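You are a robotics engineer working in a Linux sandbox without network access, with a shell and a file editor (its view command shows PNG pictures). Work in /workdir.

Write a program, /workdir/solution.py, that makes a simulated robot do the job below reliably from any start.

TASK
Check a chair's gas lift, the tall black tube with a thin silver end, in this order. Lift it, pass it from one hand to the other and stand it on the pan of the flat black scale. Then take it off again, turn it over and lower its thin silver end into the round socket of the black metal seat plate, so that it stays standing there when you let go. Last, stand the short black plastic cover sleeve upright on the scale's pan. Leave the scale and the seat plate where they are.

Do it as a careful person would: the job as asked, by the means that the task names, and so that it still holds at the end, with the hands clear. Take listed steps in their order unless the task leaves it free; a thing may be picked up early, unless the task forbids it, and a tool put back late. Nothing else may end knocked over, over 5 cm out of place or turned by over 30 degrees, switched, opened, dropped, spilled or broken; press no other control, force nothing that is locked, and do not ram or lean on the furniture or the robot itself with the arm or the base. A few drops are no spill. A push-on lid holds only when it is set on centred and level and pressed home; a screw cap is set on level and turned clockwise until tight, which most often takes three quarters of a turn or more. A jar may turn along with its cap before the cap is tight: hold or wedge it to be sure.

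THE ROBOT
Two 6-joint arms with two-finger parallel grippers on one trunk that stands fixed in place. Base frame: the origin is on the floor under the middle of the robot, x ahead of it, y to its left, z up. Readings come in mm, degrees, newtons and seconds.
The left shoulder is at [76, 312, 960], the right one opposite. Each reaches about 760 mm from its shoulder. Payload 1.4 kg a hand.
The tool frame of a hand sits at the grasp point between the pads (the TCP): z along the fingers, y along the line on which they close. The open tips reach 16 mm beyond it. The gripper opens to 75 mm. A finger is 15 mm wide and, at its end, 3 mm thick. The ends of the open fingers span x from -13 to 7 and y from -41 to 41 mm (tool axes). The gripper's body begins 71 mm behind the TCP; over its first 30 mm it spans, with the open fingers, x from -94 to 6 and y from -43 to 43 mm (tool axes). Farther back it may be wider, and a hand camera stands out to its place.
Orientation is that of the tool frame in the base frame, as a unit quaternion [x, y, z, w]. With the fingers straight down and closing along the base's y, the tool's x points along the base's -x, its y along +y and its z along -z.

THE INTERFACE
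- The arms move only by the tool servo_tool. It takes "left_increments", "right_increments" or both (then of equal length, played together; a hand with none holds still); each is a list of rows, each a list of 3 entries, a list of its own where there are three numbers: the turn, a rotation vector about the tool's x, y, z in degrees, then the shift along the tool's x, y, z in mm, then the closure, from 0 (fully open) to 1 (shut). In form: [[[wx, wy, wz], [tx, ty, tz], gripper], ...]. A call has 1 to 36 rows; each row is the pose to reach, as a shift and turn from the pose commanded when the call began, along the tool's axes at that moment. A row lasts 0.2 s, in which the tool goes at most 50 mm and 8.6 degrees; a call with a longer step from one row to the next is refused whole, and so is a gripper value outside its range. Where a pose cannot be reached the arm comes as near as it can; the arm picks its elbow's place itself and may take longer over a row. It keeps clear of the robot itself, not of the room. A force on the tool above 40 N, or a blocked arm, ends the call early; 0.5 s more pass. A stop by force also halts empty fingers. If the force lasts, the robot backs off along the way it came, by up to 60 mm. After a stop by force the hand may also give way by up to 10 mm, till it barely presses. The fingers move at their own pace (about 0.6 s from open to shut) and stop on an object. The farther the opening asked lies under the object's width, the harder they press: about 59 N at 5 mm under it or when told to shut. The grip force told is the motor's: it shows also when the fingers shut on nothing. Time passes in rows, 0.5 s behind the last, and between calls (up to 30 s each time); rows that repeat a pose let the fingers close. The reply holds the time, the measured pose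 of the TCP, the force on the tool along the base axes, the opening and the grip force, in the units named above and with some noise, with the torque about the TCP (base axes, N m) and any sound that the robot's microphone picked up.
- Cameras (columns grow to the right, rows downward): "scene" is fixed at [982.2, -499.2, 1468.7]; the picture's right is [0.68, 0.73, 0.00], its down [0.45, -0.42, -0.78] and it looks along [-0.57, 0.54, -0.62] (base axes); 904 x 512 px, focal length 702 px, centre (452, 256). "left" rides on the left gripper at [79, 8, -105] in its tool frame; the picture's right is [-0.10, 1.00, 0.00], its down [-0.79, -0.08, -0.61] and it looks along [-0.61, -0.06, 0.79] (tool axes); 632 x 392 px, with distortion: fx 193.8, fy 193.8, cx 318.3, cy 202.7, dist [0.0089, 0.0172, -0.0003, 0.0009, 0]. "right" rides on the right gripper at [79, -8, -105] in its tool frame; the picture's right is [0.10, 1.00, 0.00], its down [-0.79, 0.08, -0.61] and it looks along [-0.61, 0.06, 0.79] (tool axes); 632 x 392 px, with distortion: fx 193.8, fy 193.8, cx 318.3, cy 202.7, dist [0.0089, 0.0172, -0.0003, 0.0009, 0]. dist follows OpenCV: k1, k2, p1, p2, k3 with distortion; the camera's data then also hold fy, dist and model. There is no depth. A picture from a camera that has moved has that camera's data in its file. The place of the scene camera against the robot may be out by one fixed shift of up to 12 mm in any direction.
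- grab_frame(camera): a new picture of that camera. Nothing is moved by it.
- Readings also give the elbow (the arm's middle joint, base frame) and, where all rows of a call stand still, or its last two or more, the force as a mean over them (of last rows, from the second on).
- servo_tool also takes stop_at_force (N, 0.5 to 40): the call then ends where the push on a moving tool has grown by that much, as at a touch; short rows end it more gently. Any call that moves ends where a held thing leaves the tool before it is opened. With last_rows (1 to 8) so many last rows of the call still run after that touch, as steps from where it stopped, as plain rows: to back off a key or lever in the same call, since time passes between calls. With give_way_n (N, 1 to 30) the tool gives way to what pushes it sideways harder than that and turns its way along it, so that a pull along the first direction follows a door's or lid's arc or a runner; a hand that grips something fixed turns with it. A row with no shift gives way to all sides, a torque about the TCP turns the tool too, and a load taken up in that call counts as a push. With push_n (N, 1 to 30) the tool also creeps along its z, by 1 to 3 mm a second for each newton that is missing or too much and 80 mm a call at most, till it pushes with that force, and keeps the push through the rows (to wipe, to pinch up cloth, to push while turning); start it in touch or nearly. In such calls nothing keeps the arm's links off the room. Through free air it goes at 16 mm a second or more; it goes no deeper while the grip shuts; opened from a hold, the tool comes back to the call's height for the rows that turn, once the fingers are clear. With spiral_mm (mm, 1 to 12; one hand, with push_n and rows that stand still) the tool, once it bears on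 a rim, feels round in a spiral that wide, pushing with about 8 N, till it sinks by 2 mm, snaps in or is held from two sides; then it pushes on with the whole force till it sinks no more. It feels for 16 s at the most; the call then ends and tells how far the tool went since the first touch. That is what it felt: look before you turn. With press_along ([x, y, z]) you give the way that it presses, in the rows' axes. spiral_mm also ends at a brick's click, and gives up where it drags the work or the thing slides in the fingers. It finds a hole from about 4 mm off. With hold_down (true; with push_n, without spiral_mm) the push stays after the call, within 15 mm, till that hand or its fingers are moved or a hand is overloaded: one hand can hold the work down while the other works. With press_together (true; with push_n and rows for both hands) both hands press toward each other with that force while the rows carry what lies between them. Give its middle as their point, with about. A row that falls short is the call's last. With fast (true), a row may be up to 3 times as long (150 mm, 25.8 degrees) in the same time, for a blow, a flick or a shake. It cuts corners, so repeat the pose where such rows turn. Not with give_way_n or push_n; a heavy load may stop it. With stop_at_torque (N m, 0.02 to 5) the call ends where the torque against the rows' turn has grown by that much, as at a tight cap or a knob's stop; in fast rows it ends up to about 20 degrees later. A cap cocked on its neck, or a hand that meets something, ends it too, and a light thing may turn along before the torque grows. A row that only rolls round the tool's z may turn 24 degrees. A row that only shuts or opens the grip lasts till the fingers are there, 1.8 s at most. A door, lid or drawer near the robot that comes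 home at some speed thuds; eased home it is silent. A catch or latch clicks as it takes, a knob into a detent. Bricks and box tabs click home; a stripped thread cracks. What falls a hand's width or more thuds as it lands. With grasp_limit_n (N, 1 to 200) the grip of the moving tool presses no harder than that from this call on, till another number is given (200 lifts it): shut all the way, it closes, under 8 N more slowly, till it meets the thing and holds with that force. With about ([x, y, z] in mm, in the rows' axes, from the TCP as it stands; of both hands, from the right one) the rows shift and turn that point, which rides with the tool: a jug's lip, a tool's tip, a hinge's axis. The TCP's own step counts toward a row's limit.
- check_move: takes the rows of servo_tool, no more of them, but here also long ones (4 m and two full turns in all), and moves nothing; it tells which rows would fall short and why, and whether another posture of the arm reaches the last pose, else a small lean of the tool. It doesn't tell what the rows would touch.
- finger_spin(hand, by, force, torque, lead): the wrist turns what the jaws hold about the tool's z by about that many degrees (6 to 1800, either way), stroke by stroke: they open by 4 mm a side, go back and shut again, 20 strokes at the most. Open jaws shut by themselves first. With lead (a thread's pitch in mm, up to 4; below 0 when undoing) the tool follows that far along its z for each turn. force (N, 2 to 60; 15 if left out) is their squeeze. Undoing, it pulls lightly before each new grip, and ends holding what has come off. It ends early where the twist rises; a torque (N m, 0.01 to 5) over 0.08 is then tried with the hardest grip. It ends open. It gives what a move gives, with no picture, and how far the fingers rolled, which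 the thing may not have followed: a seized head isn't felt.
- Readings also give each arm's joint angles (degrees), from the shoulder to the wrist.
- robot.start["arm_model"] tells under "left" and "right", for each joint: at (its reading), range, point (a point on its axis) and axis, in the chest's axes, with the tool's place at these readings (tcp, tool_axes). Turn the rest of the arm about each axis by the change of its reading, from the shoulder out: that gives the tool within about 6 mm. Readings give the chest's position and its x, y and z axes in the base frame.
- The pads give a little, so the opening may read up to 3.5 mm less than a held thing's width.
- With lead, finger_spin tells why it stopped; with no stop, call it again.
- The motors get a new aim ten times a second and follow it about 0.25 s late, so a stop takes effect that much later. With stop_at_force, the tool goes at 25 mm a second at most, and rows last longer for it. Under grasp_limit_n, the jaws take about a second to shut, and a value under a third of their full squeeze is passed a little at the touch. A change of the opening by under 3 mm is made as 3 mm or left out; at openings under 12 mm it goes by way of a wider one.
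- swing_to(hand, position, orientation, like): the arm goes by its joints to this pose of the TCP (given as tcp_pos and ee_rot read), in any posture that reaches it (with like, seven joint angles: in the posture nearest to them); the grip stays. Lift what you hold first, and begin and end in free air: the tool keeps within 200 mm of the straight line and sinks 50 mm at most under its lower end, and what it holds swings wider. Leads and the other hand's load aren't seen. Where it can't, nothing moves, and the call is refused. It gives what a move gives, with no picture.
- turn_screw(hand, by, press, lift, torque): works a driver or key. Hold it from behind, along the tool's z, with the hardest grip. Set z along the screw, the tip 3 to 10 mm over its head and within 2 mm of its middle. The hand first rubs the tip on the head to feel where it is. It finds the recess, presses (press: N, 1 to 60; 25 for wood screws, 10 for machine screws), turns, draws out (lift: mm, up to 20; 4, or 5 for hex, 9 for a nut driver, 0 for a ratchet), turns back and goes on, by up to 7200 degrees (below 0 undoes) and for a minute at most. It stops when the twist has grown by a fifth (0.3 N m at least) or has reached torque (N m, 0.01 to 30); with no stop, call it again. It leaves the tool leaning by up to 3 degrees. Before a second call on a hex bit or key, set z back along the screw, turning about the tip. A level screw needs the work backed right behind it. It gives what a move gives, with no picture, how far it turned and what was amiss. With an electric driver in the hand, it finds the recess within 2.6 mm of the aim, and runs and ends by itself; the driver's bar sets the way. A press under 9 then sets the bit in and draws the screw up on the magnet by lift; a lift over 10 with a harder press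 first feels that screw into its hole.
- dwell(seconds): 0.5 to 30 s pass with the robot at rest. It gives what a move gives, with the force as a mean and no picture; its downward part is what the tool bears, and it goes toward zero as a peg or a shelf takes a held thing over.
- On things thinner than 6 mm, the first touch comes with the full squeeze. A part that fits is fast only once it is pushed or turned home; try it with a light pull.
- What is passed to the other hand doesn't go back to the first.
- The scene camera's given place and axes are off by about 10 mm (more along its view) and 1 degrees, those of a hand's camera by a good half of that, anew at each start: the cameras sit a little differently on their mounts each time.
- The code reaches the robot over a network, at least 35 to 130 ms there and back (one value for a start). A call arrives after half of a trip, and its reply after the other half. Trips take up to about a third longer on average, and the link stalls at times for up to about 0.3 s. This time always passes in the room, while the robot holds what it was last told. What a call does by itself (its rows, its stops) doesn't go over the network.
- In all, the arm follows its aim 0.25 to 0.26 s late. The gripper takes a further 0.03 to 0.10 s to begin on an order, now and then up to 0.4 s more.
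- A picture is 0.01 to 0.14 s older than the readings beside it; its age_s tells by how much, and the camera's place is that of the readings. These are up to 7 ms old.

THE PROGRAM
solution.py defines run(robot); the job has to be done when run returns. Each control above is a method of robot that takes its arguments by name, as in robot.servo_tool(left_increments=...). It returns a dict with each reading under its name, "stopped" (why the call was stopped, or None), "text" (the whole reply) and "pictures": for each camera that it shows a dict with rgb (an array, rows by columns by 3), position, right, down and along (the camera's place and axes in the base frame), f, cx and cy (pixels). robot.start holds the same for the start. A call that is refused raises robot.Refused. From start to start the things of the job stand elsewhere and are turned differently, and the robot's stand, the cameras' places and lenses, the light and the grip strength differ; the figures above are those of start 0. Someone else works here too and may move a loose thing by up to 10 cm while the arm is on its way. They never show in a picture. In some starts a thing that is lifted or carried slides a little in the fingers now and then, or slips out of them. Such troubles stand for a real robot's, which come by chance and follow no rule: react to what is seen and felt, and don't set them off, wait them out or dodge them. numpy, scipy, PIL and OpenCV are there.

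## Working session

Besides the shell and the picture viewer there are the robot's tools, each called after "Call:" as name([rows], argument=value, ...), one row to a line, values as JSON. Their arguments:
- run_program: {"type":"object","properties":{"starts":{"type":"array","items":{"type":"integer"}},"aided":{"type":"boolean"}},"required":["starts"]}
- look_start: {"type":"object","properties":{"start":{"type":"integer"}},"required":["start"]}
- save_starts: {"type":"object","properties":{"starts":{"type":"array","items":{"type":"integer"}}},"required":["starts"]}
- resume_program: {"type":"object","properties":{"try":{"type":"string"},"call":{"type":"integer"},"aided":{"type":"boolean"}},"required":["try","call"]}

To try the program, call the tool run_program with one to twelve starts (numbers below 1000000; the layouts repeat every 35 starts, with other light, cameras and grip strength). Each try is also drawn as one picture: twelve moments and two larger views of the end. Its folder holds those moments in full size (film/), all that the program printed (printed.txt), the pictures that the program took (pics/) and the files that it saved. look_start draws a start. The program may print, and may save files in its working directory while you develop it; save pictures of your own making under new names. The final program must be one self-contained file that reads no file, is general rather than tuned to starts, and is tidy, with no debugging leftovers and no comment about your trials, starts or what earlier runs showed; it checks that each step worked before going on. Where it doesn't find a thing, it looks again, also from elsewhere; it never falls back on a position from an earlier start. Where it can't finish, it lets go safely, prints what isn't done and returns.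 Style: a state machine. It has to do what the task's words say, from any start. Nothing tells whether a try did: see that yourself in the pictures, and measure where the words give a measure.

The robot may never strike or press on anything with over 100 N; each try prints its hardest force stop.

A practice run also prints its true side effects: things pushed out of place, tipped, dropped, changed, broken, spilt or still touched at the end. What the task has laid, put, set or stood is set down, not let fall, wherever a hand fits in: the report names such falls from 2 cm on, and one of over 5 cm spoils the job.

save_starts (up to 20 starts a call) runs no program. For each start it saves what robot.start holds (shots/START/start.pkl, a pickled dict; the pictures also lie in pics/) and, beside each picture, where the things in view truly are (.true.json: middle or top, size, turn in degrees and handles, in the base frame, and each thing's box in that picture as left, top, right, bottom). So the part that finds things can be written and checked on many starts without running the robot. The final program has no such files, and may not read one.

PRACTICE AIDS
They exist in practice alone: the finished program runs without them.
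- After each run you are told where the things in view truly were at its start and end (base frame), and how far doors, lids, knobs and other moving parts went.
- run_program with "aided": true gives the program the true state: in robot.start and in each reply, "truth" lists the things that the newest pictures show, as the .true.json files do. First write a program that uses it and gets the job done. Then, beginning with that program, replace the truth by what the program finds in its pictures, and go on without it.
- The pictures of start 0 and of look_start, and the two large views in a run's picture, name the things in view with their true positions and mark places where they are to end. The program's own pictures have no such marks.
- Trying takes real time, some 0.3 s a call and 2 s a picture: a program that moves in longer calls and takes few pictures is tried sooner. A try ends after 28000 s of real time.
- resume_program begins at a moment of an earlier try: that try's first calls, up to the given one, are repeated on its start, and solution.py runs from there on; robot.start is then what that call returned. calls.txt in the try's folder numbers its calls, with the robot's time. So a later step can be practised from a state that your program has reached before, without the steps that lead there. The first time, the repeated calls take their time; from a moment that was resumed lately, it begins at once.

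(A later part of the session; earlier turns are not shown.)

```bash
cd /workdir; cat src/a_geom.py src/b_shapes.py src/c_vision.py
```

```text
import re
from contextlib import contextmanager, suppress

import cv2
import numpy as np
from scipy.spatial.transform import Rotation

UP = np.array([0.0, 0.0, 1.0])


# ---------------------------------------------------------------- geometry

def unit(v):
    v = np.asarray(v, float)
    return v / np.maximum(np.linalg.norm(v, axis=-1, keepdims=True), 1e-12)


def rot(vec):
    """Rotation matrix of a rotation vector in degrees."""
    return cv2.Rodrigues(np.radians(np.asarray(vec, float)).reshape(3, 1))[0]


def rotvec(R):
    """Rotation vector, in degrees, of a rotation matrix."""
    return np.degrees(Rotation.from_matrix(R).as_rotvec())


def turn_about(axis, angle):
    """Rotation matrices about a base axis (0, 1, 2) for an array of angles in degrees."""
    a = np.radians(np.asarray(angle, float))
    i, j = (axis + 1) % 3, (axis + 2) % 3
    R = np.zeros(a.shape + (3, 3))
    R[..., axis, axis] = 1
    R[..., i, i] = R[..., j, j] = np.cos(a)
    R[..., j, i] = np.sin(a)
    R[..., i, j] = -np.sin(a)
    return R


def align(a, b):
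    """The smallest rotation that takes direction a to direction b."""
    a, b = unit(a), unit(b)
    c = np.cross(a, b)
    return rot(unit(c) * np.degrees(np.arctan2(np.linalg.norm(c), a @ b)))


def angle_between(a, b):
    return float(np.degrees(np.arccos(np.clip(unit(a) @ unit(b), -1, 1))))


def pose(R=None, p=None):
    T = np.eye(4)
    if R is not None:
        T[:3, :3] = R
    if p is not None:
        T[:3, 3] = p
    return T


def inverse(T):
    return pose(T[:3, :3].T, -T[:3, :3].T @ T[:3, 3])


def apply(T, points):
    return np.asarray(points, float) @ T[:3, :3].T + T[:3, 3]


def shifted(T, by):
    return pose(T[:3, :3], T[:3, 3] + by)


def turned(T, R, about):
    """T turned by R (base axes) about a point."""
    return pose(R @ T[:3, :3], about + R @ (T[:3, 3] - about))


def blend(A, B, s):
    R = A[:3, :3] @ rot(s * rotvec(A[:3, :3].T @ B[:3, :3]))
    return pose(R, A[:3, 3] + s * (B[:3, 3] - A[:3, 3]))


def gap_between(A, B):
    """Distance and angle between two poses."""
    return np.linalg.norm(A[:3, 3] - B[:3, 3]), np.linalg.norm(rotvec(A[:3, :3].T @ B[:3, :3]))


LEVEL = np.array([[0.0, 0, 1], [0, 1, 0], [-1, 0, 0]])


def tool_axes(heading, dip, roll=0.0):
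    """Tool axes with the fingers toward a heading and dipped; at roll 0 the camera hangs below."""
    return turn_about(2, heading) @ turn_about(1, dip) @ turn_about(0, roll) @ LEVEL


class Kinematics:
    """Closed-form kinematics of one arm.

    A posture is [yaw, shoulder, elbow, wrist pitch, wrist yaw, roll] in degrees; at zero the
    upper arm stands upright and the forearm and the fingers point ahead."""

    JOINTS = [0, 1, 3, 4, 5, 6]
    ZERO = np.array([0.0, 0, 90, 0, 90, 0])
    LEAST_BEND = 12.0

    def __init__(self, model, chest):
        at, points, axes, ranges = (np.array(model[k], float)[self.JOINTS]
                                    for k in ("at", "point", "axis", "range"))
        T, P, A = np.eye(4), [], []
        for i in range(6):
            P.append(apply(T, points[i]))
            A.append(T[:3, :3] @ axes[i])
            T = T @ turned(np.eye(4), rot(unit(axes[i]) * (self.ZERO[i] - at[i])), points[i])
        tcp = apply(T, model["tcp"])
        self.sign = np.sign([A[0][2], A[1][1], A[2][1], A[3][1], A[4][2], A[5][0]])
        self.low, self.high = np.sort((ranges - self.ZERO[:, None]) * self.sign[:, None], axis=1).T
        self.foot = np.array([P[0][0], P[0][1], P[1][2]]) + chest
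        self.out = P[1][0] - P[0][0]
        self.upper = P[2][2] - P[1][2]
        fore = P[3] - P[2]
        self.fore = np.hypot(fore[0], fore[2])
        self.crank = np.degrees(np.arctan2(fore[2], fore[0]))
        self.wrist = P[4][0] - P[3][0]
        self.hand = np.array([P[5][2] - tcp[2], 0, tcp[0] - P[4][0]])

    def posture(self, readings):
        return (np.array(readings, float)[self.JOINTS] - self.ZERO) * self.sign

    def chain(self, q):
        """Shoulder, elbow, wrist pitch and wrist yaw points, the wrist link's axes, the tool pose."""
        q = np.asarray(q, float)
        yaw = turn_about(2, q[..., 0])
        shoulder = self.foot + yaw[..., 0] * self.out
        elbow = shoulder + (yaw @ turn_about(1, q[..., 1]))[..., 2] * self.upper
        pitch = elbow + (yaw @ turn_about(1, q[..., 1] + q[..., 2] - self.crank))[..., 0] * self.fore
        link = yaw @ turn_about(1, q[..., 1:4].sum(-1))
        centre = pitch + link[..., 0] * self.wrist
        T = np.zeros(q.shape[:-1] + (4, 4))
        T[..., :3, :3] = link @ turn_about(2, q[..., 4]) @ turn_about(0, q[..., 5]) @ LEVEL
        T[..., :3, 3] = centre + T[..., :3, :3] @ self.hand
        T[..., 3, 3] = 1
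        return shoulder, elbow, pitch, centre, link, T

    def forward(self, q):
        return self.chain(q)[-1]

    def solve(self, T):
        """Elbow-up postures for tool poses, and by how many mm each pose is out of reach.

        A straight elbow is hard to hold, so it keeps a least bend."""
        R = T[..., :3, :3]
        centre = T[..., :3, 3] - R @ self.hand - self.foot
        yaw = np.degrees(np.arctan2(centre[..., 1], centre[..., 0]))
        M = turn_about(2, -yaw) @ R @ LEVEL.T
        dip = np.arctan2(-M[..., 2, 0], M[..., 0, 0])
        side = np.degrees(np.arcsin(np.clip(M[..., 1, 0], -1, 1)))
        roll = np.degrees(np.arctan2(-M[..., 1, 2], M[..., 1, 1]))
        r = np.hypot(centre[..., 0], centre[..., 1]) - self.out - self.wrist * np.cos(dip)
        h = centre[..., 2] + self.wrist * np.sin(dip)
        d = np.hypot(r, h)
        cosine = (d * d - self.upper ** 2 - self.fore ** 2) / (2 * self.upper * self.fore)
        bend = np.arccos(np.clip(cosine, -1, np.cos(np.radians(self.LEAST_BEND))))
        across, along = self.fore * np.sin(bend), self.upper + self.fore * np.cos(bend)
        shoulder = np.degrees(np.arctan2(r, h) - np.arctan2(across, along))
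        elbow = np.degrees(bend) - 90 + self.crank
        q = np.stack([yaw, shoulder, elbow, np.degrees(dip) - shoulder - elbow, side, roll], -1)
        return q, np.maximum(d - np.hypot(across, along), 0)

    def bend(self, q):
        return q[..., 2] + 90 - self.crank

    def slack(self, q):
        """Degrees left to the nearest joint limit."""
        return np.minimum(q - self.low, self.high - q).min(-1)


# ---------------------------------------------------------------- the parts (mm, origin under their middle)

TABLE = 715.0


def rounded_box(width, length, corner, centre=(0, 0), step=2.0):
    """Points round a rounded rectangle and their outward normals, in the plane z = 0."""
    points, normals = [], []
    half = np.array([width, length]) / 2 - corner
    for k, sign in enumerate(((1, 1), (-1, 1), (-1, -1), (1, -1))):
        a = np.radians(90 * k + np.arange(0.5, max(int(corner * 1.6 / step), 1)) * 90 / max(int(corner * 1.6 / step), 1))
        arc = np.c_[np.cos(a), np.sin(a)]
        n = np.array([-np.sin(k * np.pi / 2), np.cos(k * np.pi / 2)])
        count = max(int(2 * half[k % 2] / step), 1)
        run = (np.arange(0.5, count) * 2 * half[k % 2] / count)[:, None] * [-n[1], n[0]]
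        points += [half * sign + corner * arc, half * sign + corner * n + run]
        normals += [arc, np.tile(n, (count, 1))]
    points, normals = np.concatenate(points) + centre, np.concatenate(normals)
    return np.c_[points, 0 * points[:, 0]], np.c_[normals, 0 * points[:, 0]]


def slab_outline(rim, bottom, top, eye):
    """The silhouette of an upright prism: its lower edge where it faces the eye, else its upper."""
    points, normals = rim
    facing = ((eye - points) * normals).sum(1) > 0
    return points + np.where(facing, bottom, top)[:, None] * UP, np.cross(UP, normals), normals


def lathe_outline(profile, eye, step=2.0):
    """The silhouette of a body turned about z, from its (radius, height) corners bottom up."""
    profile = np.array(profile, float)
    runs = np.diff(profile, axis=0)
    faces = np.r_[[[0, -1]], unit(runs)[:, ::-1] * [1, -1], [[0, 1]]]
    toward, away = np.arctan2(eye[1], eye[0]), np.hypot(eye[0], eye[1])
    parts = []
    for (r, z), below, above in zip(profile, faces, faces[1:]):
        if below[0] * above[1] - below[1] * above[0] > 0.3:
            a = toward + np.arange(0, 2 * np.pi, step / r)
            radial = np.c_[np.cos(a), np.sin(a), 0 * a]
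            sight = np.c_[away * np.cos(a - toward) - r, 0 * a + eye[2] - z]
            on = radial[(sight @ below) * (sight @ above) < 0]
            mean = unit(below + above)
            parts.append((r * on + z * UP, np.cross(UP, on), mean[0] * on + mean[1] * UP))
    for start, run, face in zip(profile, runs, faces[1:]):
        cosine = (start[0] - face[1] * (eye[2] - start[1]) / max(face[0], 1e-6)) / away
        if abs(cosine) < 1 and run[1] > 2 * step:
            line = start + np.arange(step / 2, run[1], step)[:, None] / run[1] * run
            for a in toward + np.arccos(cosine) * np.array([-1, 1]):
                radial = np.array([np.cos(a), np.sin(a), 0])
                parts.append((line[:, :1] * radial + line[:, 1:] * UP,
                              np.tile(unit(run[0] * radial + run[1] * UP), (len(line), 1)), np.tile(radial, (len(line), 1))))
    return joined(parts)


def joined(parts):
    return tuple(np.concatenate(column) for column in zip(*parts))


def unhidden(outline, eye, capsules):
    """The outline without the points that have one of the capsules in front of or behind them."""
    far = eye + 2 * (outline[0] - eye)
    keep = (segment_distance(eye, far[:, None], capsules[:, :3], capsules[:, 3:6]) > capsules[:, 6]).all(1)
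    return tuple(column[keep] for column in outline)


def only(outline, keep):
    return tuple(column[keep] for column in outline)


def grid_of(xs, ys, zs):
    return np.stack(np.meshgrid(xs, ys, zs), -1).reshape(-1, 3).astype(float)


class Shape:
    """A body's outline for a given eye, capsules round its bulk, and points on its black faces.

    An outline is three arrays: points, tangents, and directions toward the brighter side."""

    capsules = np.zeros((0, 7))
    black = np.zeros((0, 3))
    slab = None
    BALANCE = 0.0
    either_way = False

    def rough_outline(self, eye):
        return self.outline(eye)


class Lift(Shape):
    name = "gas lift"
    LENGTH, TUBE, RADIUS, ROD = 290.0, 191.0, 24.8, 14.0
    WEIGHT, BALANCE, SQUEEZE = 9.3, 118.0, 200
    capsules = np.array([[0, 0, 18, 0, 0, 176, 26], [0, 0, 205, 0, 0, 280, 15.0]])
    black = grid_of([0], [0], np.arange(20, 170, 10))

    def outline(self, eye):
        tube = lathe_outline([(21.8, 0), (self.RADIUS, 30), (self.RADIUS, self.TUBE)], eye)
        return unhidden(tube, eye, np.array([[0, 0, 200, 0, 0, 280, 17.0]]))


class Rod(Shape):
    """The lift's thin end mirrors the room, so its edges may be lighter or darker."""

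    either_way = True

    def outline(self, eye):
        rod = lathe_outline([(Lift.ROD, Lift.TUBE + 8), (Lift.ROD, Lift.LENGTH)], eye)
        return unhidden(only(rod, rod[0][:, 2] > Lift.TUBE + 8.5), eye, Lift.capsules[:1])


class Cover(Shape):
    name = "cover sleeve"
    RADIUS, WALL, LENGTH = 33.3, 62.0, 77.0
    WEIGHT, BALANCE, SQUEEZE = 0.6, 35.0, 14
    capsules = np.array([[0, 0, 26, 0, 0, 51, 39.0]])
    black = grid_of([-12, 12], [-12, 12], [20, 38, 56])

    def outline(self, eye):
        return lathe_outline([(self.RADIUS, 0), (self.RADIUS, self.WALL), (27.8, self.LENGTH)], eye)


class Scale(Shape):
    name = "scale"
    HEIGHT, PAN, PAN_SIZE = 18.0, np.array([0, 18.0, 18.0]), np.array([146.0, 140.0])
    RIM = rounded_box(170, 220, 22)
    slab = np.array([85.0, 110.0, HEIGHT])
    DISPLAY = rounded_box(60, 24, 0.5, (0, -86.2))
    black = grid_of([-65, -22, 22, 65], [-55, -10, 35, 75], [18])

    def rough_outline(self, eye):
        return slab_outline(self.RIM, 0, self.HEIGHT, eye)

    def outline(self, eye):
        rim = slab_outline(self.RIM, 0, self.HEIGHT - 1, eye)
        display = slab_outline((self.DISPLAY[0], -self.DISPLAY[1]), self.HEIGHT, self.HEIGHT, eye)
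        return joined([only(rim, (unit(eye - rim[0]) * rim[2]).sum(1) < -0.08), display])


class Plate(Shape):
    name = "seat plate"
    SOCKET, RIM_HEIGHT, FLOOR_HEIGHT = np.array([0, -45.0, 0]), 62.0, 31.0
    RIM = rounded_box(184, 264, 20)
    slab = np.array([92.0, 132.0, 3.0])
    HANDLE, BORE = rounded_box(62, 32, 5, (201, -45)), rounded_box(28.02, 28.02, 14, SOCKET[:2])
    SLOTS = [rounded_box(9, 22, 0.5, (x, y)) for x in (-68, 68) for y in (-110, 110)]
    capsules = np.array([[0, 52, 38, 0, 52, 45, 35], [0, -45, 35, 0, -45, 45, 27],
                         [-18, -65, 14, -18, 65, 14, 22], [18, -65, 14, 18, 65, 14, 22],
                         [35, -45, 16, 170, -45, 30, 8], [178, -52, 33, 225, -52, 37, 11], [178, -38, 33, 225, -38, 37, 11.0]])
    black = grid_of([-75, -55, 55, 75], [-85, -15, 40, 85], [2])

    def rough_outline(self, eye):
        return slab_outline(self.RIM, 0, 2.5, eye)

    def outline(self, eye):
        slots = [slab_outline((points, -normals), 0, 2.5, eye) for points, normals in self.SLOTS]
        return joined([unhidden(joined([self.rough_outline(eye)] + slots), eye, self.capsules),
                       unhidden(slab_outline(self.HANDLE, 30, 39, eye), eye, self.capsules[[0, 1, 4]]),
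                       unhidden(slab_outline(self.BORE, self.RIM_HEIGHT, self.RIM_HEIGHT, eye), eye, self.capsules[:1])])


class Chest(Shape):
    """The robot's own cross beam, in the base frame: it pins the scene camera to the robot."""

    LOW, HIGH = np.array([-79, -432.9, 794.3]), np.array([162.5, 432.9, 858.0])

    def outline(self, eye):
        size, middle = self.HIGH - self.LOW, (self.HIGH + self.LOW) / 2
        return slab_outline(rounded_box(size[0], size[1], 1, middle[:2], step=8), self.LOW[2], self.HIGH[2], eye)


class Fingers(Shape):
    """The fingers as the hand's own camera sees them, in the tool frame."""

    INNER = np.array([[5, 0, 14.2], [-4.5, 0, 14.3], [-16.8, 0, 0.7], [-43.2, 0, -40]])
    OUTER = np.array([[6.3, 2.7, 14.2], [8.3, 6.4, -15.6], [10.3, 16.3, -45]])
    BULK = np.r_[INNER, OUTER, [[7, 0, 16], [-62, 0, -68], [12, 22, -55], [12, 24, -72], [12, 0, -72], [-50, 24, -72]]]
    BODY = grid_of([-94, 12], [-48, 48], [-104, -62])
    either_way = True

    def __init__(self, gap):
        self.gap = gap

    def sides(self, points):
        return [(points + [0, self.gap / 2, 0]) * [1, side, 1] for side in (-1, 1)]

    def outline(self, eye):
        parts = []
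        for line, side in zip(self.sides(self.INNER) + self.sides(self.OUTER), (1.0, -1.0, -1.0, 1.0)):
            for a, b in zip(line, line[1:]):
                s = np.arange(0.5, np.linalg.norm(b - a), 1.3)[:, None]
                parts.append((a + s * unit(b - a), np.tile(unit(b - a), (len(s), 1)), np.tile([0, side, 0], (len(s), 1))))
        return joined(parts)


# ---------------------------------------------------------------- fitting outlines to pictures

< truncated lines 372-383 >
...elf.parent, self.shape = parent, shape
        self.reset(mean, np.zeros((6, 0)) if root is None else root)

    def reset(self, mean, root):
        self.mean, self.root = mean, root
        self.z, self.covariance = np.zeros(root.shape[1]), np.eye(root.shape[1])

    def commit(self, drift):
        """Make the fitted pose the prior, with its doubt and a drift (a root) on top."""
        variances, ways = np.linalg.eigh(self.root @ self.covariance @ self.root.T + drift @ drift.T)
        keep = variances > 1e-8
        self.reset(self.local(), ways[:, keep] * np.sqrt(variances[keep]))

    def measured(self, point, height, sigma):
        """Take in that a point which rides on this node is at some height."""
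        h = self.motion(point[None])[0, 2]
        gain = self.covariance @ h / (h @ self.covariance @ h + sigma ** 2)
        self.z, self.covariance = self.z + gain * (height - point[2]), self.covariance - np.outer(gain, h @ self.covariance)

    def local(self):
        d = self.root @ self.z
        return pose(rot(d[3:]) @ self.mean[:3, :3], self.mean[:3, 3] + d[:3])

    def world(self):
        return self.local() if self.parent is None else self.parent.world() @ self.local()

    def rides_on(self, other):
        return self is other or (self.parent is not None and self.parent.rides_on(other))

    def motion(self, points):
        """How points that ride on this node move with each of its unknowns."""
        axes = np.eye(3) if self.parent is None else self.parent.world()[:3, :3]
        shift, turn = axes @ self.root[:3], np.radians(axes @ self.root[3:])
        arm = points - self.world()[:3, 3]
        return shift + np.cross(turn.T[None], arm[:, None]).transpose(0, 2, 1)


def spread(*sigmas, about=(0, 0, 0)):
    """A prior's root from the sigmas of x, y, z and of three turns about a point; zero locks one."""
    root = np.diag(np.array(sigmas, float))
    root[:3, 3:] = np.cross(about, np.radians(root[3:, 3:]).T).T
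    return root[:, np.array(sigmas) > 0]


def segment_distance(a, b, c, d):
    """Distances between segments ab and cd (broadcast)."""
    u, v, w = b - a, d - c, a - c
    uu, vv = np.maximum((u * u).sum(-1), 1e-9), np.maximum((v * v).sum(-1), 1e-9)
    uv, uw, vw = (u * v).sum(-1), (u * w).sum(-1), (v * w).sum(-1)
    s = np.clip((uv * vw - vv * uw) / np.maximum(uu * vv - uv * uv, 1e-6), 0, 1)
    t = np.clip((uv * s + vw) / vv, 0, 1)
    s = np.clip((uv * t - uw) / uu, 0, 1)
    return np.linalg.norm(w + s[..., None] * u - t[..., None] * v, axis=-1)


def moved_capsules(T, capsules):
    """Capsules are rows of two end points and a radius."""
    return np.c_[apply(T, capsules[:, :3]), apply(T, capsules[:, 3:6]), capsules[:, 6]]


class View:
    """One picture, the node of its camera and what is known to stand in the way."""

    BINS = 24

    def __init__(self, picture, node, blockers=None):
        self.node, self.rgb = node, np.asarray(picture["rgb"])[..., :3]
        self.blockers = np.zeros((0, 7)) if blockers is None else blockers
        self.focal = np.array([picture["f"], picture.get("fy", picture["f"])], float)
        self.centre = np.array([picture["cx"], picture["cy"]], float) - 0.5
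        self.dist = np.array(picture.get("dist", np.zeros(5)), float)
        grey = self.rgb.astype(np.float32) @ np.float32([0.5, 0.4, 0.1])
        self.grey, self.light = cv2.GaussianBlur(grey, (0, 0), 0.6), cv2.GaussianBlur(grey ** 2, (0, 0), 0.6)
        self.size, self.dark = np.array(self.grey.shape[::-1]), 0.55 * np.percentile(self.grey, 70)
        self.clear = np.zeros(self.grey.shape, np.uint8)
        self.clear[3:-3, 3:-3] = 1
        self.maps = {}

    def eye(self):
        return self.node.world()[:3, 3]

    def pixels(self, local):
        """Pixels of points given in the camera's axes."""
        xy = np.clip(local[..., :2] / np.maximum(local[..., 2:], 1e-3), -4, 4)
        if self.dist.any():
            k1, k2, p1, p2, k3 = self.dist
            x, y = xy[..., 0], xy[..., 1]
            r = x * x + y * y
            xy = np.stack([x * k + 2 * p1 * x * y + p2 * (r + 2 * x * x),
                           y * k + 2 * p2 * x * y + p1 * (r + 2 * y * y)], -1)
        return np.where(local[..., 2:] > 5, xy * self.focal + self.centre, -1e4)

    def project(self, points):
        return self.pixels(apply(inverse(self.node.world()), points))

    def index(self, uv):
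        ij = np.clip(np.rint(uv), 0, self.size - 1).astype(np.intp)
        return ij[..., 1], ij[..., 0]

    def frames(self, points):
        return self.clear[self.index(self.project(points))] > 0

    def sees(self, points, blockers=None):
        """Which points lie in the picture with nothing known in front of them."""
        seen = self.frames(points)
        caps = self.blockers if blockers is None else np.r_[self.blockers, blockers]
        if len(caps) and seen.any():
            d = segment_distance(self.eye(), points[seen][:, None], caps[:, :3], caps[:, 3:6])
            seen[seen] = (d > caps[:, 6]).all(1)
        return seen

    def normals(self, points, tangents, outward):
        """Pixels of outline points and the outline's outward normals in the picture."""
        uv = self.project(points)
        t = unit(self.project(points + 0.2 * tangents) - uv)
        n = np.stack([t[..., 1], -t[..., 0]], -1)
        return uv, n * np.sign((n * (self.project(points + 0.2 * outward) - uv)).sum(-1, keepdims=True))

    def bins(self, normals):
        return np.rint(np.arctan2(normals[..., 1], normals[..., 0]) / (2 * np.pi) * self.BINS).astype(int) % self.BINS

    def edge_map(self, reach):
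        """For each direction, how near each pixel is to an edge that gets brighter that way."""
        if reach not in self.maps:
            level = np.log(cv2.GaussianBlur(self.grey, (0, 0), 0.7) + 25)
            gx, gy = (cv2.Sobel(level, cv2.CV_32F, *d) / 8 for d in ((1, 0), (0, 1)))
            size = np.hypot(gx, gy) + 1e-6
            strength = size ** 2 / (size ** 2 + 0.07 ** 2)
            disc = cv2.getStructuringElement(cv2.MORPH_ELLIPSE, (2 * reach - 1,) * 2)
            layers = []
            for a in np.arange(self.BINS) * 2 * np.pi / self.BINS:
                match = np.exp(14 * ((gx * np.float32(np.cos(a)) + gy * np.float32(np.sin(a))) / size - 1))
                layer = cv2.dilate(cv2.GaussianBlur(strength * match, (0, 0), 0.8), disc)
                layers.append((cv2.GaussianBlur(layer, (0, 0), 0.6 * reach) * 255).astype(np.uint8) * self.clear)
            self.maps[reach] = np.array(layers)
        return self.maps[reach]

    def find_edges(self, uv, n, reach, either=False):
        """Offsets along the normals to the likeliest edge within reach, and how clear each is."""
        steps = np.arange(-reach - 1, reach + 1.1, 0.5)
        line = uv[:, None] + steps[:, None] * n[:, None]
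        side = np.stack([-n[:, 1], n[:, 0]], -1)[:, None]
        profile = sum(cv2.remap(self.light, (line + k * side).astype(np.float32), None, cv2.INTER_LINEAR,
                                borderMode=cv2.BORDER_REPLICATE) for k in (-1, 0, 1)) / 3
        slope = profile[:, 2:] - profile[:, :-2]
        slope = np.abs(slope) if either else slope
        contrast = 0.6 * slope / (profile[:, 1:-1] + 1500)
        mid = slope[:, 1:-1]
        peak = (mid >= slope[:, :-2]) & (mid > slope[:, 2:]) & (mid > 0)
        clarity = contrast[:, 1:-1] ** 2 / (contrast[:, 1:-1] ** 2 + 0.07 ** 2) * peak
        best = (clarity * np.exp(-0.4 * (steps[2:-2] / reach) ** 2)).argmax(1)
        i = np.arange(len(uv))
        a, b, c = slope[i, best], slope[i, best + 1], slope[i, best + 2]
        fine = np.clip(0.5 * (a - c) / np.minimum(a - 2 * b + c, -1e-6), -0.5, 0.5)
        return steps[2:-2][best] + 0.5 * fine, clarity[i, best]


class Sighting:
    """The outline of one body in one view."""

    def __init__(self, view, body, others=()):
        self.view, self.body, self.others = view, body, others

    def trace(self):
        """Work out which outline points should show, about two pixels apart."""
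        view, T = self.view, self.body.world()
        local, tangents, outward = self.body.shape.outline(apply(inverse(T), view.eye()))
        points, tangents = apply(T, local), tangents @ T[:3, :3].T
        uv, n = view.normals(points, tangents, outward @ T[:3, :3].T)
        if isinstance(self.body.shape, Fingers):
            keep = np.ones(len(uv), bool)
        else:
            keep = view.sees(points, np.concatenate(
                [np.zeros((0, 7))] + [moved_capsules(o.world(), o.shape.capsules) for o in self.others]))
        cells = (np.floor(uv / 2.5) @ [1, 4096]) * 8 + view.bins(n) // 4
        keep &= np.isin(np.arange(len(uv)), np.unique(cells, return_index=True)[1])
        self.local, self.uv, self.n = local[keep], uv[keep], n[keep]
        return len(self.local)

    def measure(self, reach):
        self.edge, self.clarity = np.zeros((0, 2)), np.zeros(0)
        if self.trace():
            offset, self.clarity = self.view.find_edges(self.uv, self.n, reach, self.body.shape.either_way)
            self.edge = self.uv + offset[:, None] * self.n

    def flow(self, nodes):
        """Pixels of the outline points and how they move with the unknowns of the nodes."""
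        points = apply(self.body.world(), self.local)
        uv = self.view.project(points[None] + 0.1 * np.eye(4, 3, -1)[:, None])
        slope = (uv[1:] - uv[0]).transpose(1, 2, 0) / 0.1
        parts = [(int(self.body.rides_on(k)) - int(self.view.node.rides_on(k))) for k in nodes]
        return uv[0], np.concatenate([sign * slope @ k.motion(points) if sign else np.zeros((len(points), 2, len(k.z)))
                                      for sign, k in zip(parts, nodes)], 2)

    def support(self):
        """How many outline points lie on an edge, how many should show, and how many are lost in the dark."""
        self.measure(2)
        hits = np.minimum(self.clarity * 2, 1) * np.exp(-0.5 * ((self.edge - self.uv) ** 2).sum(1) / 0.8 ** 2)
        sides = [self.view.grey[self.view.index(self.uv + step * self.n)] for step in (-3, 3)]
        return hits.sum(), len(hits), (1 - hits) @ (np.maximum(*sides) < self.view.dark)


def support(sightings):
    return np.sum([s.support() for s in sightings], axis=0)


def advance(nodes, step):
    for node in nodes:
        node.z, step = node.z + step[:len(node.z)], step[len(node.z):]


def refine(sightings, nodes, reaches=(5, 3, 2, 2)):
    """Pull the nodes onto the edges; each is left with the covariance of its unknowns.

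    A whole outline may look swollen or shifted by a part of a pixel, and that is allowed for."""
    for reach in reaches:
        for s in sightings:
            s.measure(reach)
        for _ in range(3):
            z = np.concatenate([k.z for k in nodes])
            H, g = np.eye(len(z)), -z
            for s in sightings:
                if len(s.local):
                    uv, flow = s.flow(nodes)
                    J, miss = np.einsum("ni,nik->nk", s.n, flow), ((s.edge - uv) * s.n).sum(1)
                    w = s.clarity / (1 + (miss / (0.35 * reach)) ** 2) ** 2 / (0.35 * reach) ** 2
                    bias = EDGE_BIAS * np.c_[np.ones(len(w)), s.n]
                    both = np.c_[J, miss].T * w
                    sums = both @ np.c_[J, miss] - both @ bias @ np.linalg.solve((bias.T * w) @ bias + np.eye(3), (both @ bias).T)
                    H, g = H + sums[:-1, :-1], g + sums[:-1, -1]
            advance(nodes, np.linalg.solve(H, g))
    covariance, ends = np.linalg.inv(H), np.cumsum([len(k.z) for k in nodes])
    for node, end in zip(nodes, ends):
        node.covariance = covariance[end - len(node.z):end, end - len(node.z):end]


def search(sightings, nodes, rounds=((4, 1.0), (4, 0.45), (2, 0.25), (2, 0.1)), tries=2500):
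    """Look through the nodes' priors for where the outlines lie best on edges."""
    random = np.random.default_rng(0)
    for reach, width in rounds:
        live = [s for s in sightings if s.trace()]
        if not live:
            return
        z = np.concatenate([k.z for k in nodes])
        steps = random.normal(size=(tries, len(z))) * width * random.uniform(0.3, 1.3, (tries, 1))
        steps[0] = 0
        score = -0.5 * ((z + steps) ** 2).sum(1)
        for s in live:
            stride = len(s.local) // 90 + 1
            uv, flow = (a[::stride] for a in s.flow(nodes))
            rows, cols = s.view.index(uv + (flow @ steps.T).transpose(2, 0, 1))
            score += s.view.edge_map(reach)[s.view.bins(s.n[::stride]), rows, cols].sum(1) * stride / 255
        advance(nodes, steps[score.argmax()])


def blackness(view, body):
    """The share of a body's black faces that is clearly darker than the table round it."""
    T = body.world()
    points = apply(T, body.shape.black)
    points = points[view.sees(points)]
    ring = turn_about(2, np.arange(0, 360, 10))[:, :, 0] * np.tile([120, 200], 18)[:, None] + [T[0, 3], T[1, 3], TABLE]
    ring = ring[view.sees(ring)]
    if len(points) == 0 or len(ring) == 0:
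        return 0.0
    table = np.percentile(view.grey[view.index(view.project(ring))], 65)
    return float(np.mean(view.grey[view.index(view.project(points))] < 0.7 * table))


def scan(view, shape, rests, area, ground, count=8, step=8.0, tile=128.0):
    """The places where the shape's outline best meets edges.

    rests are the poses to try at each spot; ground gives the spots' heights, nan where there is no room."""
    to_camera, edges, found = inverse(view.node.world()), view.edge_map(4), []
    offsets = grid_of(*[np.arange(-tile / 2, tile / 2, step)] * 2, [0])
    for centre in grid_of(np.arange(area[0], area[1], tile) + tile / 2, np.arange(area[2], area[3], tile) + tile / 2, [TABLE]):
        rise = ground(centre + offsets) - TABLE
        spots = (offsets + rise[:, None] * UP)[np.isfinite(rise)]
        if len(spots) == 0 or not view.sees(centre + 1.5 * offsets[::7] + 20 * UP).any():
            continue
        for rest in rests:
            T = shifted(rest, centre)
            outline = shape.rough_outline(apply(inverse(T), view.eye()))
            points, tangents, outward = only(outline, np.linspace(0, len(outline[0]) - 1, 40).astype(int))
            points = apply(T, points)
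            bins = view.bins(view.normals(points, tangents @ T[:3, :3].T, outward @ T[:3, :3].T)[1])
            local = apply(to_camera, points).astype(np.float32) + (spots @ to_camera[:3, :3].T).astype(np.float32)[:, None]
            rows, cols = view.index(view.pixels(local))
            score = edges[bins, rows, cols].sum(1) / np.maximum(view.clear[rows, cols].sum(1), 28)
            found.append((score.max(), shifted(T, spots[score.argmax()])))
    best = []
    for _, T in sorted(found, key=lambda f: -f[0]):
        if all(d > 30 or a > 20 for d, a in (gap_between(T, B) for B in best)):
            best.append(T)
        if len(best) == count:
            break
    return best
```

```bash
cd /workdir; sed -n 1,18p src/c_vision.py; cat src/d_arm.py
```

```text
# ---------------------------------------------------------------- fitting outlines to pictures

EDGE_BIAS = np.array([0.5, 0.15, 0.15])
WIDE_SEARCH = ((7, 1.1), (4, 0.7), (4, 0.35), (2, 0.2), (2, 0.08))


class Node:
    """A pose with a Gaussian prior, riding on a parent.

    The columns of root are the one-sigma ways it may deviate: a shift in mm, then a turn in
    degrees about its own origin, both in the parent's axes."""

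    def __init__(self, mean, root=None, parent=None, shape=None):
        self.parent, self.shape = parent, shape
        self.reset(mean, np.zeros((6, 0)) if root is None else root)



# ---------------------------------------------------------------- the arms

class Trouble(Exception):
    """A step did not go as it should."""


def camera_pose(picture):
    axes = np.column_stack([picture["right"], picture["down"], picture["along"]])
    return pose(Rotation.from_matrix(axes).as_matrix(), picture["position"])


def between(a, b, step=2.5):
    return np.linspace(a, b, int(np.abs(b - a).max() / step) + 2)


def eased(poses, mm, degrees):
    """Indices into a dense list of poses that make rows with a gentle start and a creeping stop."""
    steps = np.array([gap_between(a, b) for a, b in zip(poses, poses[1:])]) / [mm, degrees]
    way, marks = np.r_[0, np.cumsum(np.linalg.norm(steps, axis=1) + 1e-6)], [0.0]
    while marks[-1] < way[-1]:
        marks.append(marks[-1] + np.clip(min(len(marks) / 3, 0.3 * (way[-1] - marks[-1])), 0.07, 1))
    return np.interp(marks[1:], way, np.arange(len(way)))


def play(commands, **options):
    """Send equally long lists of commanded postures, one for each arm that is to move, and come to rest."""
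    arms = list(commands)
    commands = {arm: np.clip(np.r_[c, [c[-1]] * 2], arm.kin.low + 0.3, arm.kin.high - 0.3) for arm, c in commands.items()}
    while len(commands[arms[0]]):
        reply = arms[0].robot.servo_tool(**{arm.name + "_increments": arm.rows(commands[arm][:36]) for arm in arms}, **options)
        short = re.search(r"out of reach.*?row (\d+).*", reply["text"])
        done = int(short[1]) if short else 36
        for arm in arms:
            arm.aim, commands[arm] = commands[arm][:done][-1], commands[arm][done:]
        for arm in (arms[0], arms[0].other):
            arm.read(reply)
        if reply["stopped"] or short:
            for arm in arms:
                arm.aim = arm.q if reply["stopped"] else arm.aim
                arm.sore_spots.append(arm.q)
            raise Trouble(reply["stopped"] or short[0])


class Arm:
    """One arm: what it reads, what it was told, and where its hand truly is.

    The true hand is the read posture plus an error in each joint, a shift of the whole and a
    small turn of the tool; these twelve errors are learnt from the pictures. They tend to cancel
    where the hand points down in front of the shoulder. The joints are springs with friction, so
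    a command has to lead its posture; each joint's law for that is learnt from the moves."""

    HAND_DOWN = np.array([0, 10, -5, 85, 0, 0.0])
    FIRST_DOUBT = np.array([0.7, 0.7, 0.9, 3.0, 1.8, 2.0, 3.0, 3.0, 3.0, 0.4, 0.4, 0.4])
    PLAY = np.array([0.2, 0.25, 0.25, 0.6, 0.6, 0.6, 0.9, 0.9, 0.9, 0.15, 0.15, 0.15])
    STIFFNESS = np.array([80.0, 80, 80, 10, 10, 10])
    FRICTION = np.array([[0.17, 0.02, 0.18, 0.2, 0.17, 0.2], [0.06, 0.068, 0.065, 0.035, 0.035, 0.05]])
    OWN_WEIGHT, OWN_BALANCE = np.array([0, 33, 15, 8, 8, 0.0]), (-44, 0, -110)
    RUN_UP = np.array([0.35, 0.3, 0.5, 0.6, 0.6, 0.6])
    TREMOR = np.array([0.5, -1.2, 0.9, -1.0, 1.0, 1.0])

    def __init__(self, robot, name):
        self.robot, self.name, self.other = robot, name, None
        self.kin = Kinematics(robot.start["arm_model"][name], np.array(robot.start["chest position"]))
        root = np.diag(self.FIRST_DOUBT)
        root[6:9, :6] = -self.twists(self.HAND_DOWN)[:3] * self.FIRST_DOUBT[:6]
        self.error, self.doubt = np.zeros(12), root @ root.T
        self.law = np.c_[np.ones(6), self.FRICTION.T, np.zeros(6)]
        self.law_doubt = np.tile(np.diag([0.05, 0.07, 0.012, 0.2]) ** 2, (6, 1, 1))
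        self.closure, self.load, self.bearing, self.sample_view = 0.0, None, 0.0, None
        self.hand, self.sore_spots = Node(np.eye(4)), []
        self.read(robot.start)
        self.aim, self.seen_at = self.q, self.q
        self.nominal_mount = inverse(self.hand.world()) @ camera_pose(robot.start["pictures"][name])
        self.mount = Node(self.nominal_mount, spread(4.5, 4.5, 5.5, 0.35, 0.35, 0.35), self.hand)

    def read(self, reply):
        self.gap = reply[self.name + "_finger_gap"]
        q = self.kin.posture(reply[self.name + "_joint angles"])
        J = self.twists(q)[:3]
        self.q = q + J.T @ np.linalg.solve(J @ J.T + 4 * np.eye(3), reply[self.name + "_tcp_pos"] - self.kin.forward(q)[:3, 3])
        self.place_hand()

    # -- where the hand truly is

    def twists(self, q, point=(0, 0, 0)):
        """The shift of a point of the tool, and the tool's turn, for one degree of each joint."""
        shoulder, elbow, pitch, centre, link, T = self.kin.chain(q)
        axes = np.stack([0 * elbow + UP] + [link[..., 1]] * 3 + [link[..., 2], T[..., :3, 2]], -2)
        pivots = np.stack([0 * elbow + self.kin.foot, shoulder, elbow, pitch, centre, centre], -2)
        at = T[..., :3, 3] + T[..., :3, :3] @ np.asarray(point, float)
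        return np.swapaxes(np.concatenate([np.radians(np.cross(axes, at[..., None, :] - pivots)), axes], -1), -1, -2)

    def pose_at(self, q):
        """Where the hand truly is at read postures."""
        return pose(None, self.error[6:9]) @ self.kin.forward(q + self.error[:6]) @ pose(rot(self.error[9:]))

    def posture_for(self, T):
        """The read postures that truly put the hand at T, and by how much they are out of reach."""
        q, short = self.kin.solve(pose(None, -self.error[6:9]) @ T @ pose(rot(-self.error[9:])))
        return q - self.error[:6], short

    def place_hand(self):
        T = self.pose_at(self.q)
        self.doubt_root = np.linalg.cholesky(self.doubt)
        ways = np.c_[self.twists(self.q + self.error[:6]), np.eye(6, 3), np.r_[np.zeros((3, 3)), T[:3, :3]]]
        self.hand.reset(T, ways @ self.doubt_root)

    def loosen(self, share):
        self.doubt = self.doubt + np.diag((share * self.PLAY) ** 2)
        self.place_hand()

    def before_looking(self):
        moved = np.abs(self.q - self.seen_at).max()
        self.loosen(min(0.05 + 0.25 * min(moved, 1) + moved / 40, 1.3))
        self.seen_at = self.q

    def after_looking(self):
        """Take over what was found out about the hand."""
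        T = self.hand.world()
        self.error = self.error + self.doubt_root @ self.hand.z
        self.doubt = self.doubt_root @ self.hand.covariance @ self.doubt_root.T + 1e-6 * np.eye(12)
        bare = self.kin.forward(self.q + self.error[:6])
        self.error[6:] = np.r_[T[:3, 3] - bare[:3, 3], rotvec(bare[:3, :3].T @ T[:3, :3])]
        self.place_hand()

    # -- bulk

    LINKS, FINGERS, CAMERA, LOAD = slice(4), slice(6, 10), 15, slice(16, None)

    def hand_capsules(self, gap=None):
        """The fingers, the gripper's body, the camera's stalk and the camera, in the tool frame."""
        y = (self.gap if gap is None else gap) / 2
        eye = self.nominal_mount[:3, 3] + [5, 0, -7]
        fingers = [[1, s * (y + 2), 10, 3, s * (y + 14), -55, 6] for s in (-1, 1)]
        fingers += [[-6, s * (y + 2), 9, -52, s * (y + 14), -60, 7] for s in (-1, 1)]
        wide = max(y + 8, 30)
        return np.array(fingers + [[x, -wide, -88, x, wide, -88, 18] for x in (-10, -44, -78)]
                        + [[-44, 0, -115, -44, 0, -160, 33], [-20, 0, -150, *eye, 7], [*eye, *eye, 15.5]])

    def capsules(self, q, gap=None, load=None):
        """Capsules round the arm at read postures: its links, the wrist, the hand, then a load (shape, grip)."""
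        shoulder, elbow, pitch, centre, link, _ = self.kin.chain(q + self.error[:6])
        pitch, centre = pitch + self.error[6:9], centre + self.error[6:9]
        crank = elbow + 33 * unit(np.cross(pitch - elbow, link[..., 1])) + 0.16 * (pitch - elbow)
        links = [(shoulder - 70 * UP, shoulder, 45), (shoulder, elbow, 45),
                 (crank - 26 * link[..., 1], crank + 26 * link[..., 1], 50), (crank, pitch, 46),
                 (pitch, centre, 36), (centre, centre + 45 * link[..., 2], 33)]
        links = np.stack([np.concatenate([a, b, np.full(a.shape[:-1] + (1,), r)], -1) for a, b, r in links], -2)
        parts = self.hand_capsules(gap)
        if load is not None:
            parts = np.r_[parts, moved_capsules(load[1], load[0].capsules)]
        T = self.pose_at(q)
        ends = [np.einsum("...ij,kj->...ki", T[..., :3, :3], parts[:, k:k + 3]) + T[..., None, :3, 3] for k in (0, 3)]
        return np.concatenate([links, np.concatenate(ends + [0 * ends[0][..., :1] + parts[:, 6:]], -1)], -2)

    def carried(self):
        return None if self.load is None else (self.load.shape, self.load.local())

    def holds(self):
        return self.closure > 0 and self.gap > 12

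    # -- moving

    def wind_up(self, q, point, weight):
        """The degrees by which each joint's spring is wound up to bear a weight at a point of the tool."""
        rise = self.twists(q + self.error[:6], point)[..., 2, :]
        return np.degrees(np.degrees(rise) / 1000 * weight / self.STIFFNESS)

    def sag(self, q, load):
        """The degrees by which each joint's command has to lead to bear a load (shape, grip)."""
        return 0 * q if load is None else self.wind_up(q, apply(load[1], load[0].BALANCE * UP), load[0].WEIGHT)

    def terms(self, q, way):
        """The terms of the joints' laws: sag, plain friction, friction that grows with torque, an offset."""
        sag = self.sag(q, self.carried()) * self.bearing
        torque = np.abs(sag + self.wind_up(q, self.OWN_BALANCE, self.OWN_WEIGHT))
        return np.stack([sag, 0 * sag + way, torque * way, 0 * sag + 1], -1)

    def command(self, q, way=0.0):
        """The commands that hold postures, with the borne share of the load, when reached going one way."""
        return q + (self.terms(q, way) * self.law).sum(-1)

    def learn(self, way, noise, moved):
        """Bring the joints' laws into line with where a move through free air came to rest."""
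        miss = self.aim - self.command(self.q, way)
        if np.abs(miss).max() < 2.0 and self.kin.bend(self.q) > 28:
            self.law_doubt = self.law_doubt + np.diag([0, 0.3, 0, 1]) ** 2 * (0.08 + min(moved / 80, 0.25)) ** 2
            h = self.terms(self.q, way)
            spread_h = np.einsum("jab,jb->ja", self.law_doubt, h)
            gain = spread_h / ((h * spread_h).sum(1) + noise ** 2)[:, None]
            self.law = self.law + gain * miss[:, None]
            self.law[:, 1:3] = np.maximum(self.law[:, 1:3], [0.02, 0.01])
            self.law_doubt = self.law_doubt - gain[:, :, None] * spread_h[:, None, :]

    def rows(self, commands):
        steps = inverse(self.kin.forward(self.aim)) @ self.kin.forward(commands)
        return [[rotvec(step[:3, :3]).tolist(), step[:3, 3].tolist(), self.closure] for step in steps]

    def follow(self, path, mm=28.0, degrees=5.5, free=True):
        """Go through read postures; free says that nothing is touched on the way."""
        corners = np.r_[[self.q], path]
        dense = np.concatenate([[self.q]] + [between(a, b, 1.0)[1:] for a, b in zip(corners, corners[1:])])
        resting, anchor = self.command(self.q), self.q
        ways = [np.clip((self.aim - resting) / (self.command(self.q, 1.0) - resting), -1, 1)]
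        for q in dense[1:]:
            moves = np.abs(q - anchor) > 0.04
            ways.append(np.where(moves, np.sign(q - anchor), ways[-1]))
            anchor = np.where(moves, q, anchor)
        commands = np.r_[[self.aim], self.command(dense[1:], np.array(ways[1:]))]
        at = eased(self.kin.forward(commands), mm, degrees)
        play({self: np.column_stack([np.interp(at, np.arange(len(dense)), column) for column in commands.T])})
        if free:
            moved = np.abs(self.q - dense[0])
            self.learn(ways[-1], np.where(moved > 0.1, 0.03 + mm / 250, 0.2), moved.max())

    def line(self, T, mm=16.0, free=True):
        """Bring the hand straight to a pose."""
        here = self.hand.world()
        path = self.posture_for(np.array([blend(here, T, s) for s in np.linspace(0, 1, 13)[1:]]))[0]
        if np.abs(np.diff(np.r_[[self.q], path], axis=0)).max() > 28 or self.kin.slack(path).min() < -3:
            raise Trouble(f"the {self.name} arm can't go straight on")
        self.follow(path, mm, mm / 5, free)

    def run_up(self, start, end):
        """Come to a posture from beyond another, with every joint going one way: that repeats best."""
        self.follow([start - self.RUN_UP * np.where(end - start > -0.15, 1, -1), end], 7.0, 1.4)

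    def go_on(self, start, end, count=20):
        """Carry the last move on, slowly, by the step between two postures."""
        play({self: np.linspace(self.aim, self.aim + self.command(end) - self.command(start), count + 1)[1:]})

    def tremble(self, count=10):
        """A dying tremor, which frees what sticks."""
        s = np.arange(count + 1)[:, None]
        play({self: self.aim + self.TREMOR * (-1) ** s * (1 - s / count)})

    def shift_load(self, bearing, T=None, count=7):
        """Commands that take up or give off the load's weight, with the hand where it is or at T."""
        self.bearing = bearing
        self.loosen(1.0)
        return np.linspace(self.aim, self.command(self.q if T is None else self.posture_for(T)[0]), count + 1)[1:]

    def wait(self, rows, **options):
        play({self: np.array([self.aim] * rows)}, **options)

    def grip(self, closure, **options):
        self.closure = closure
        self.wait(4, **options)
```

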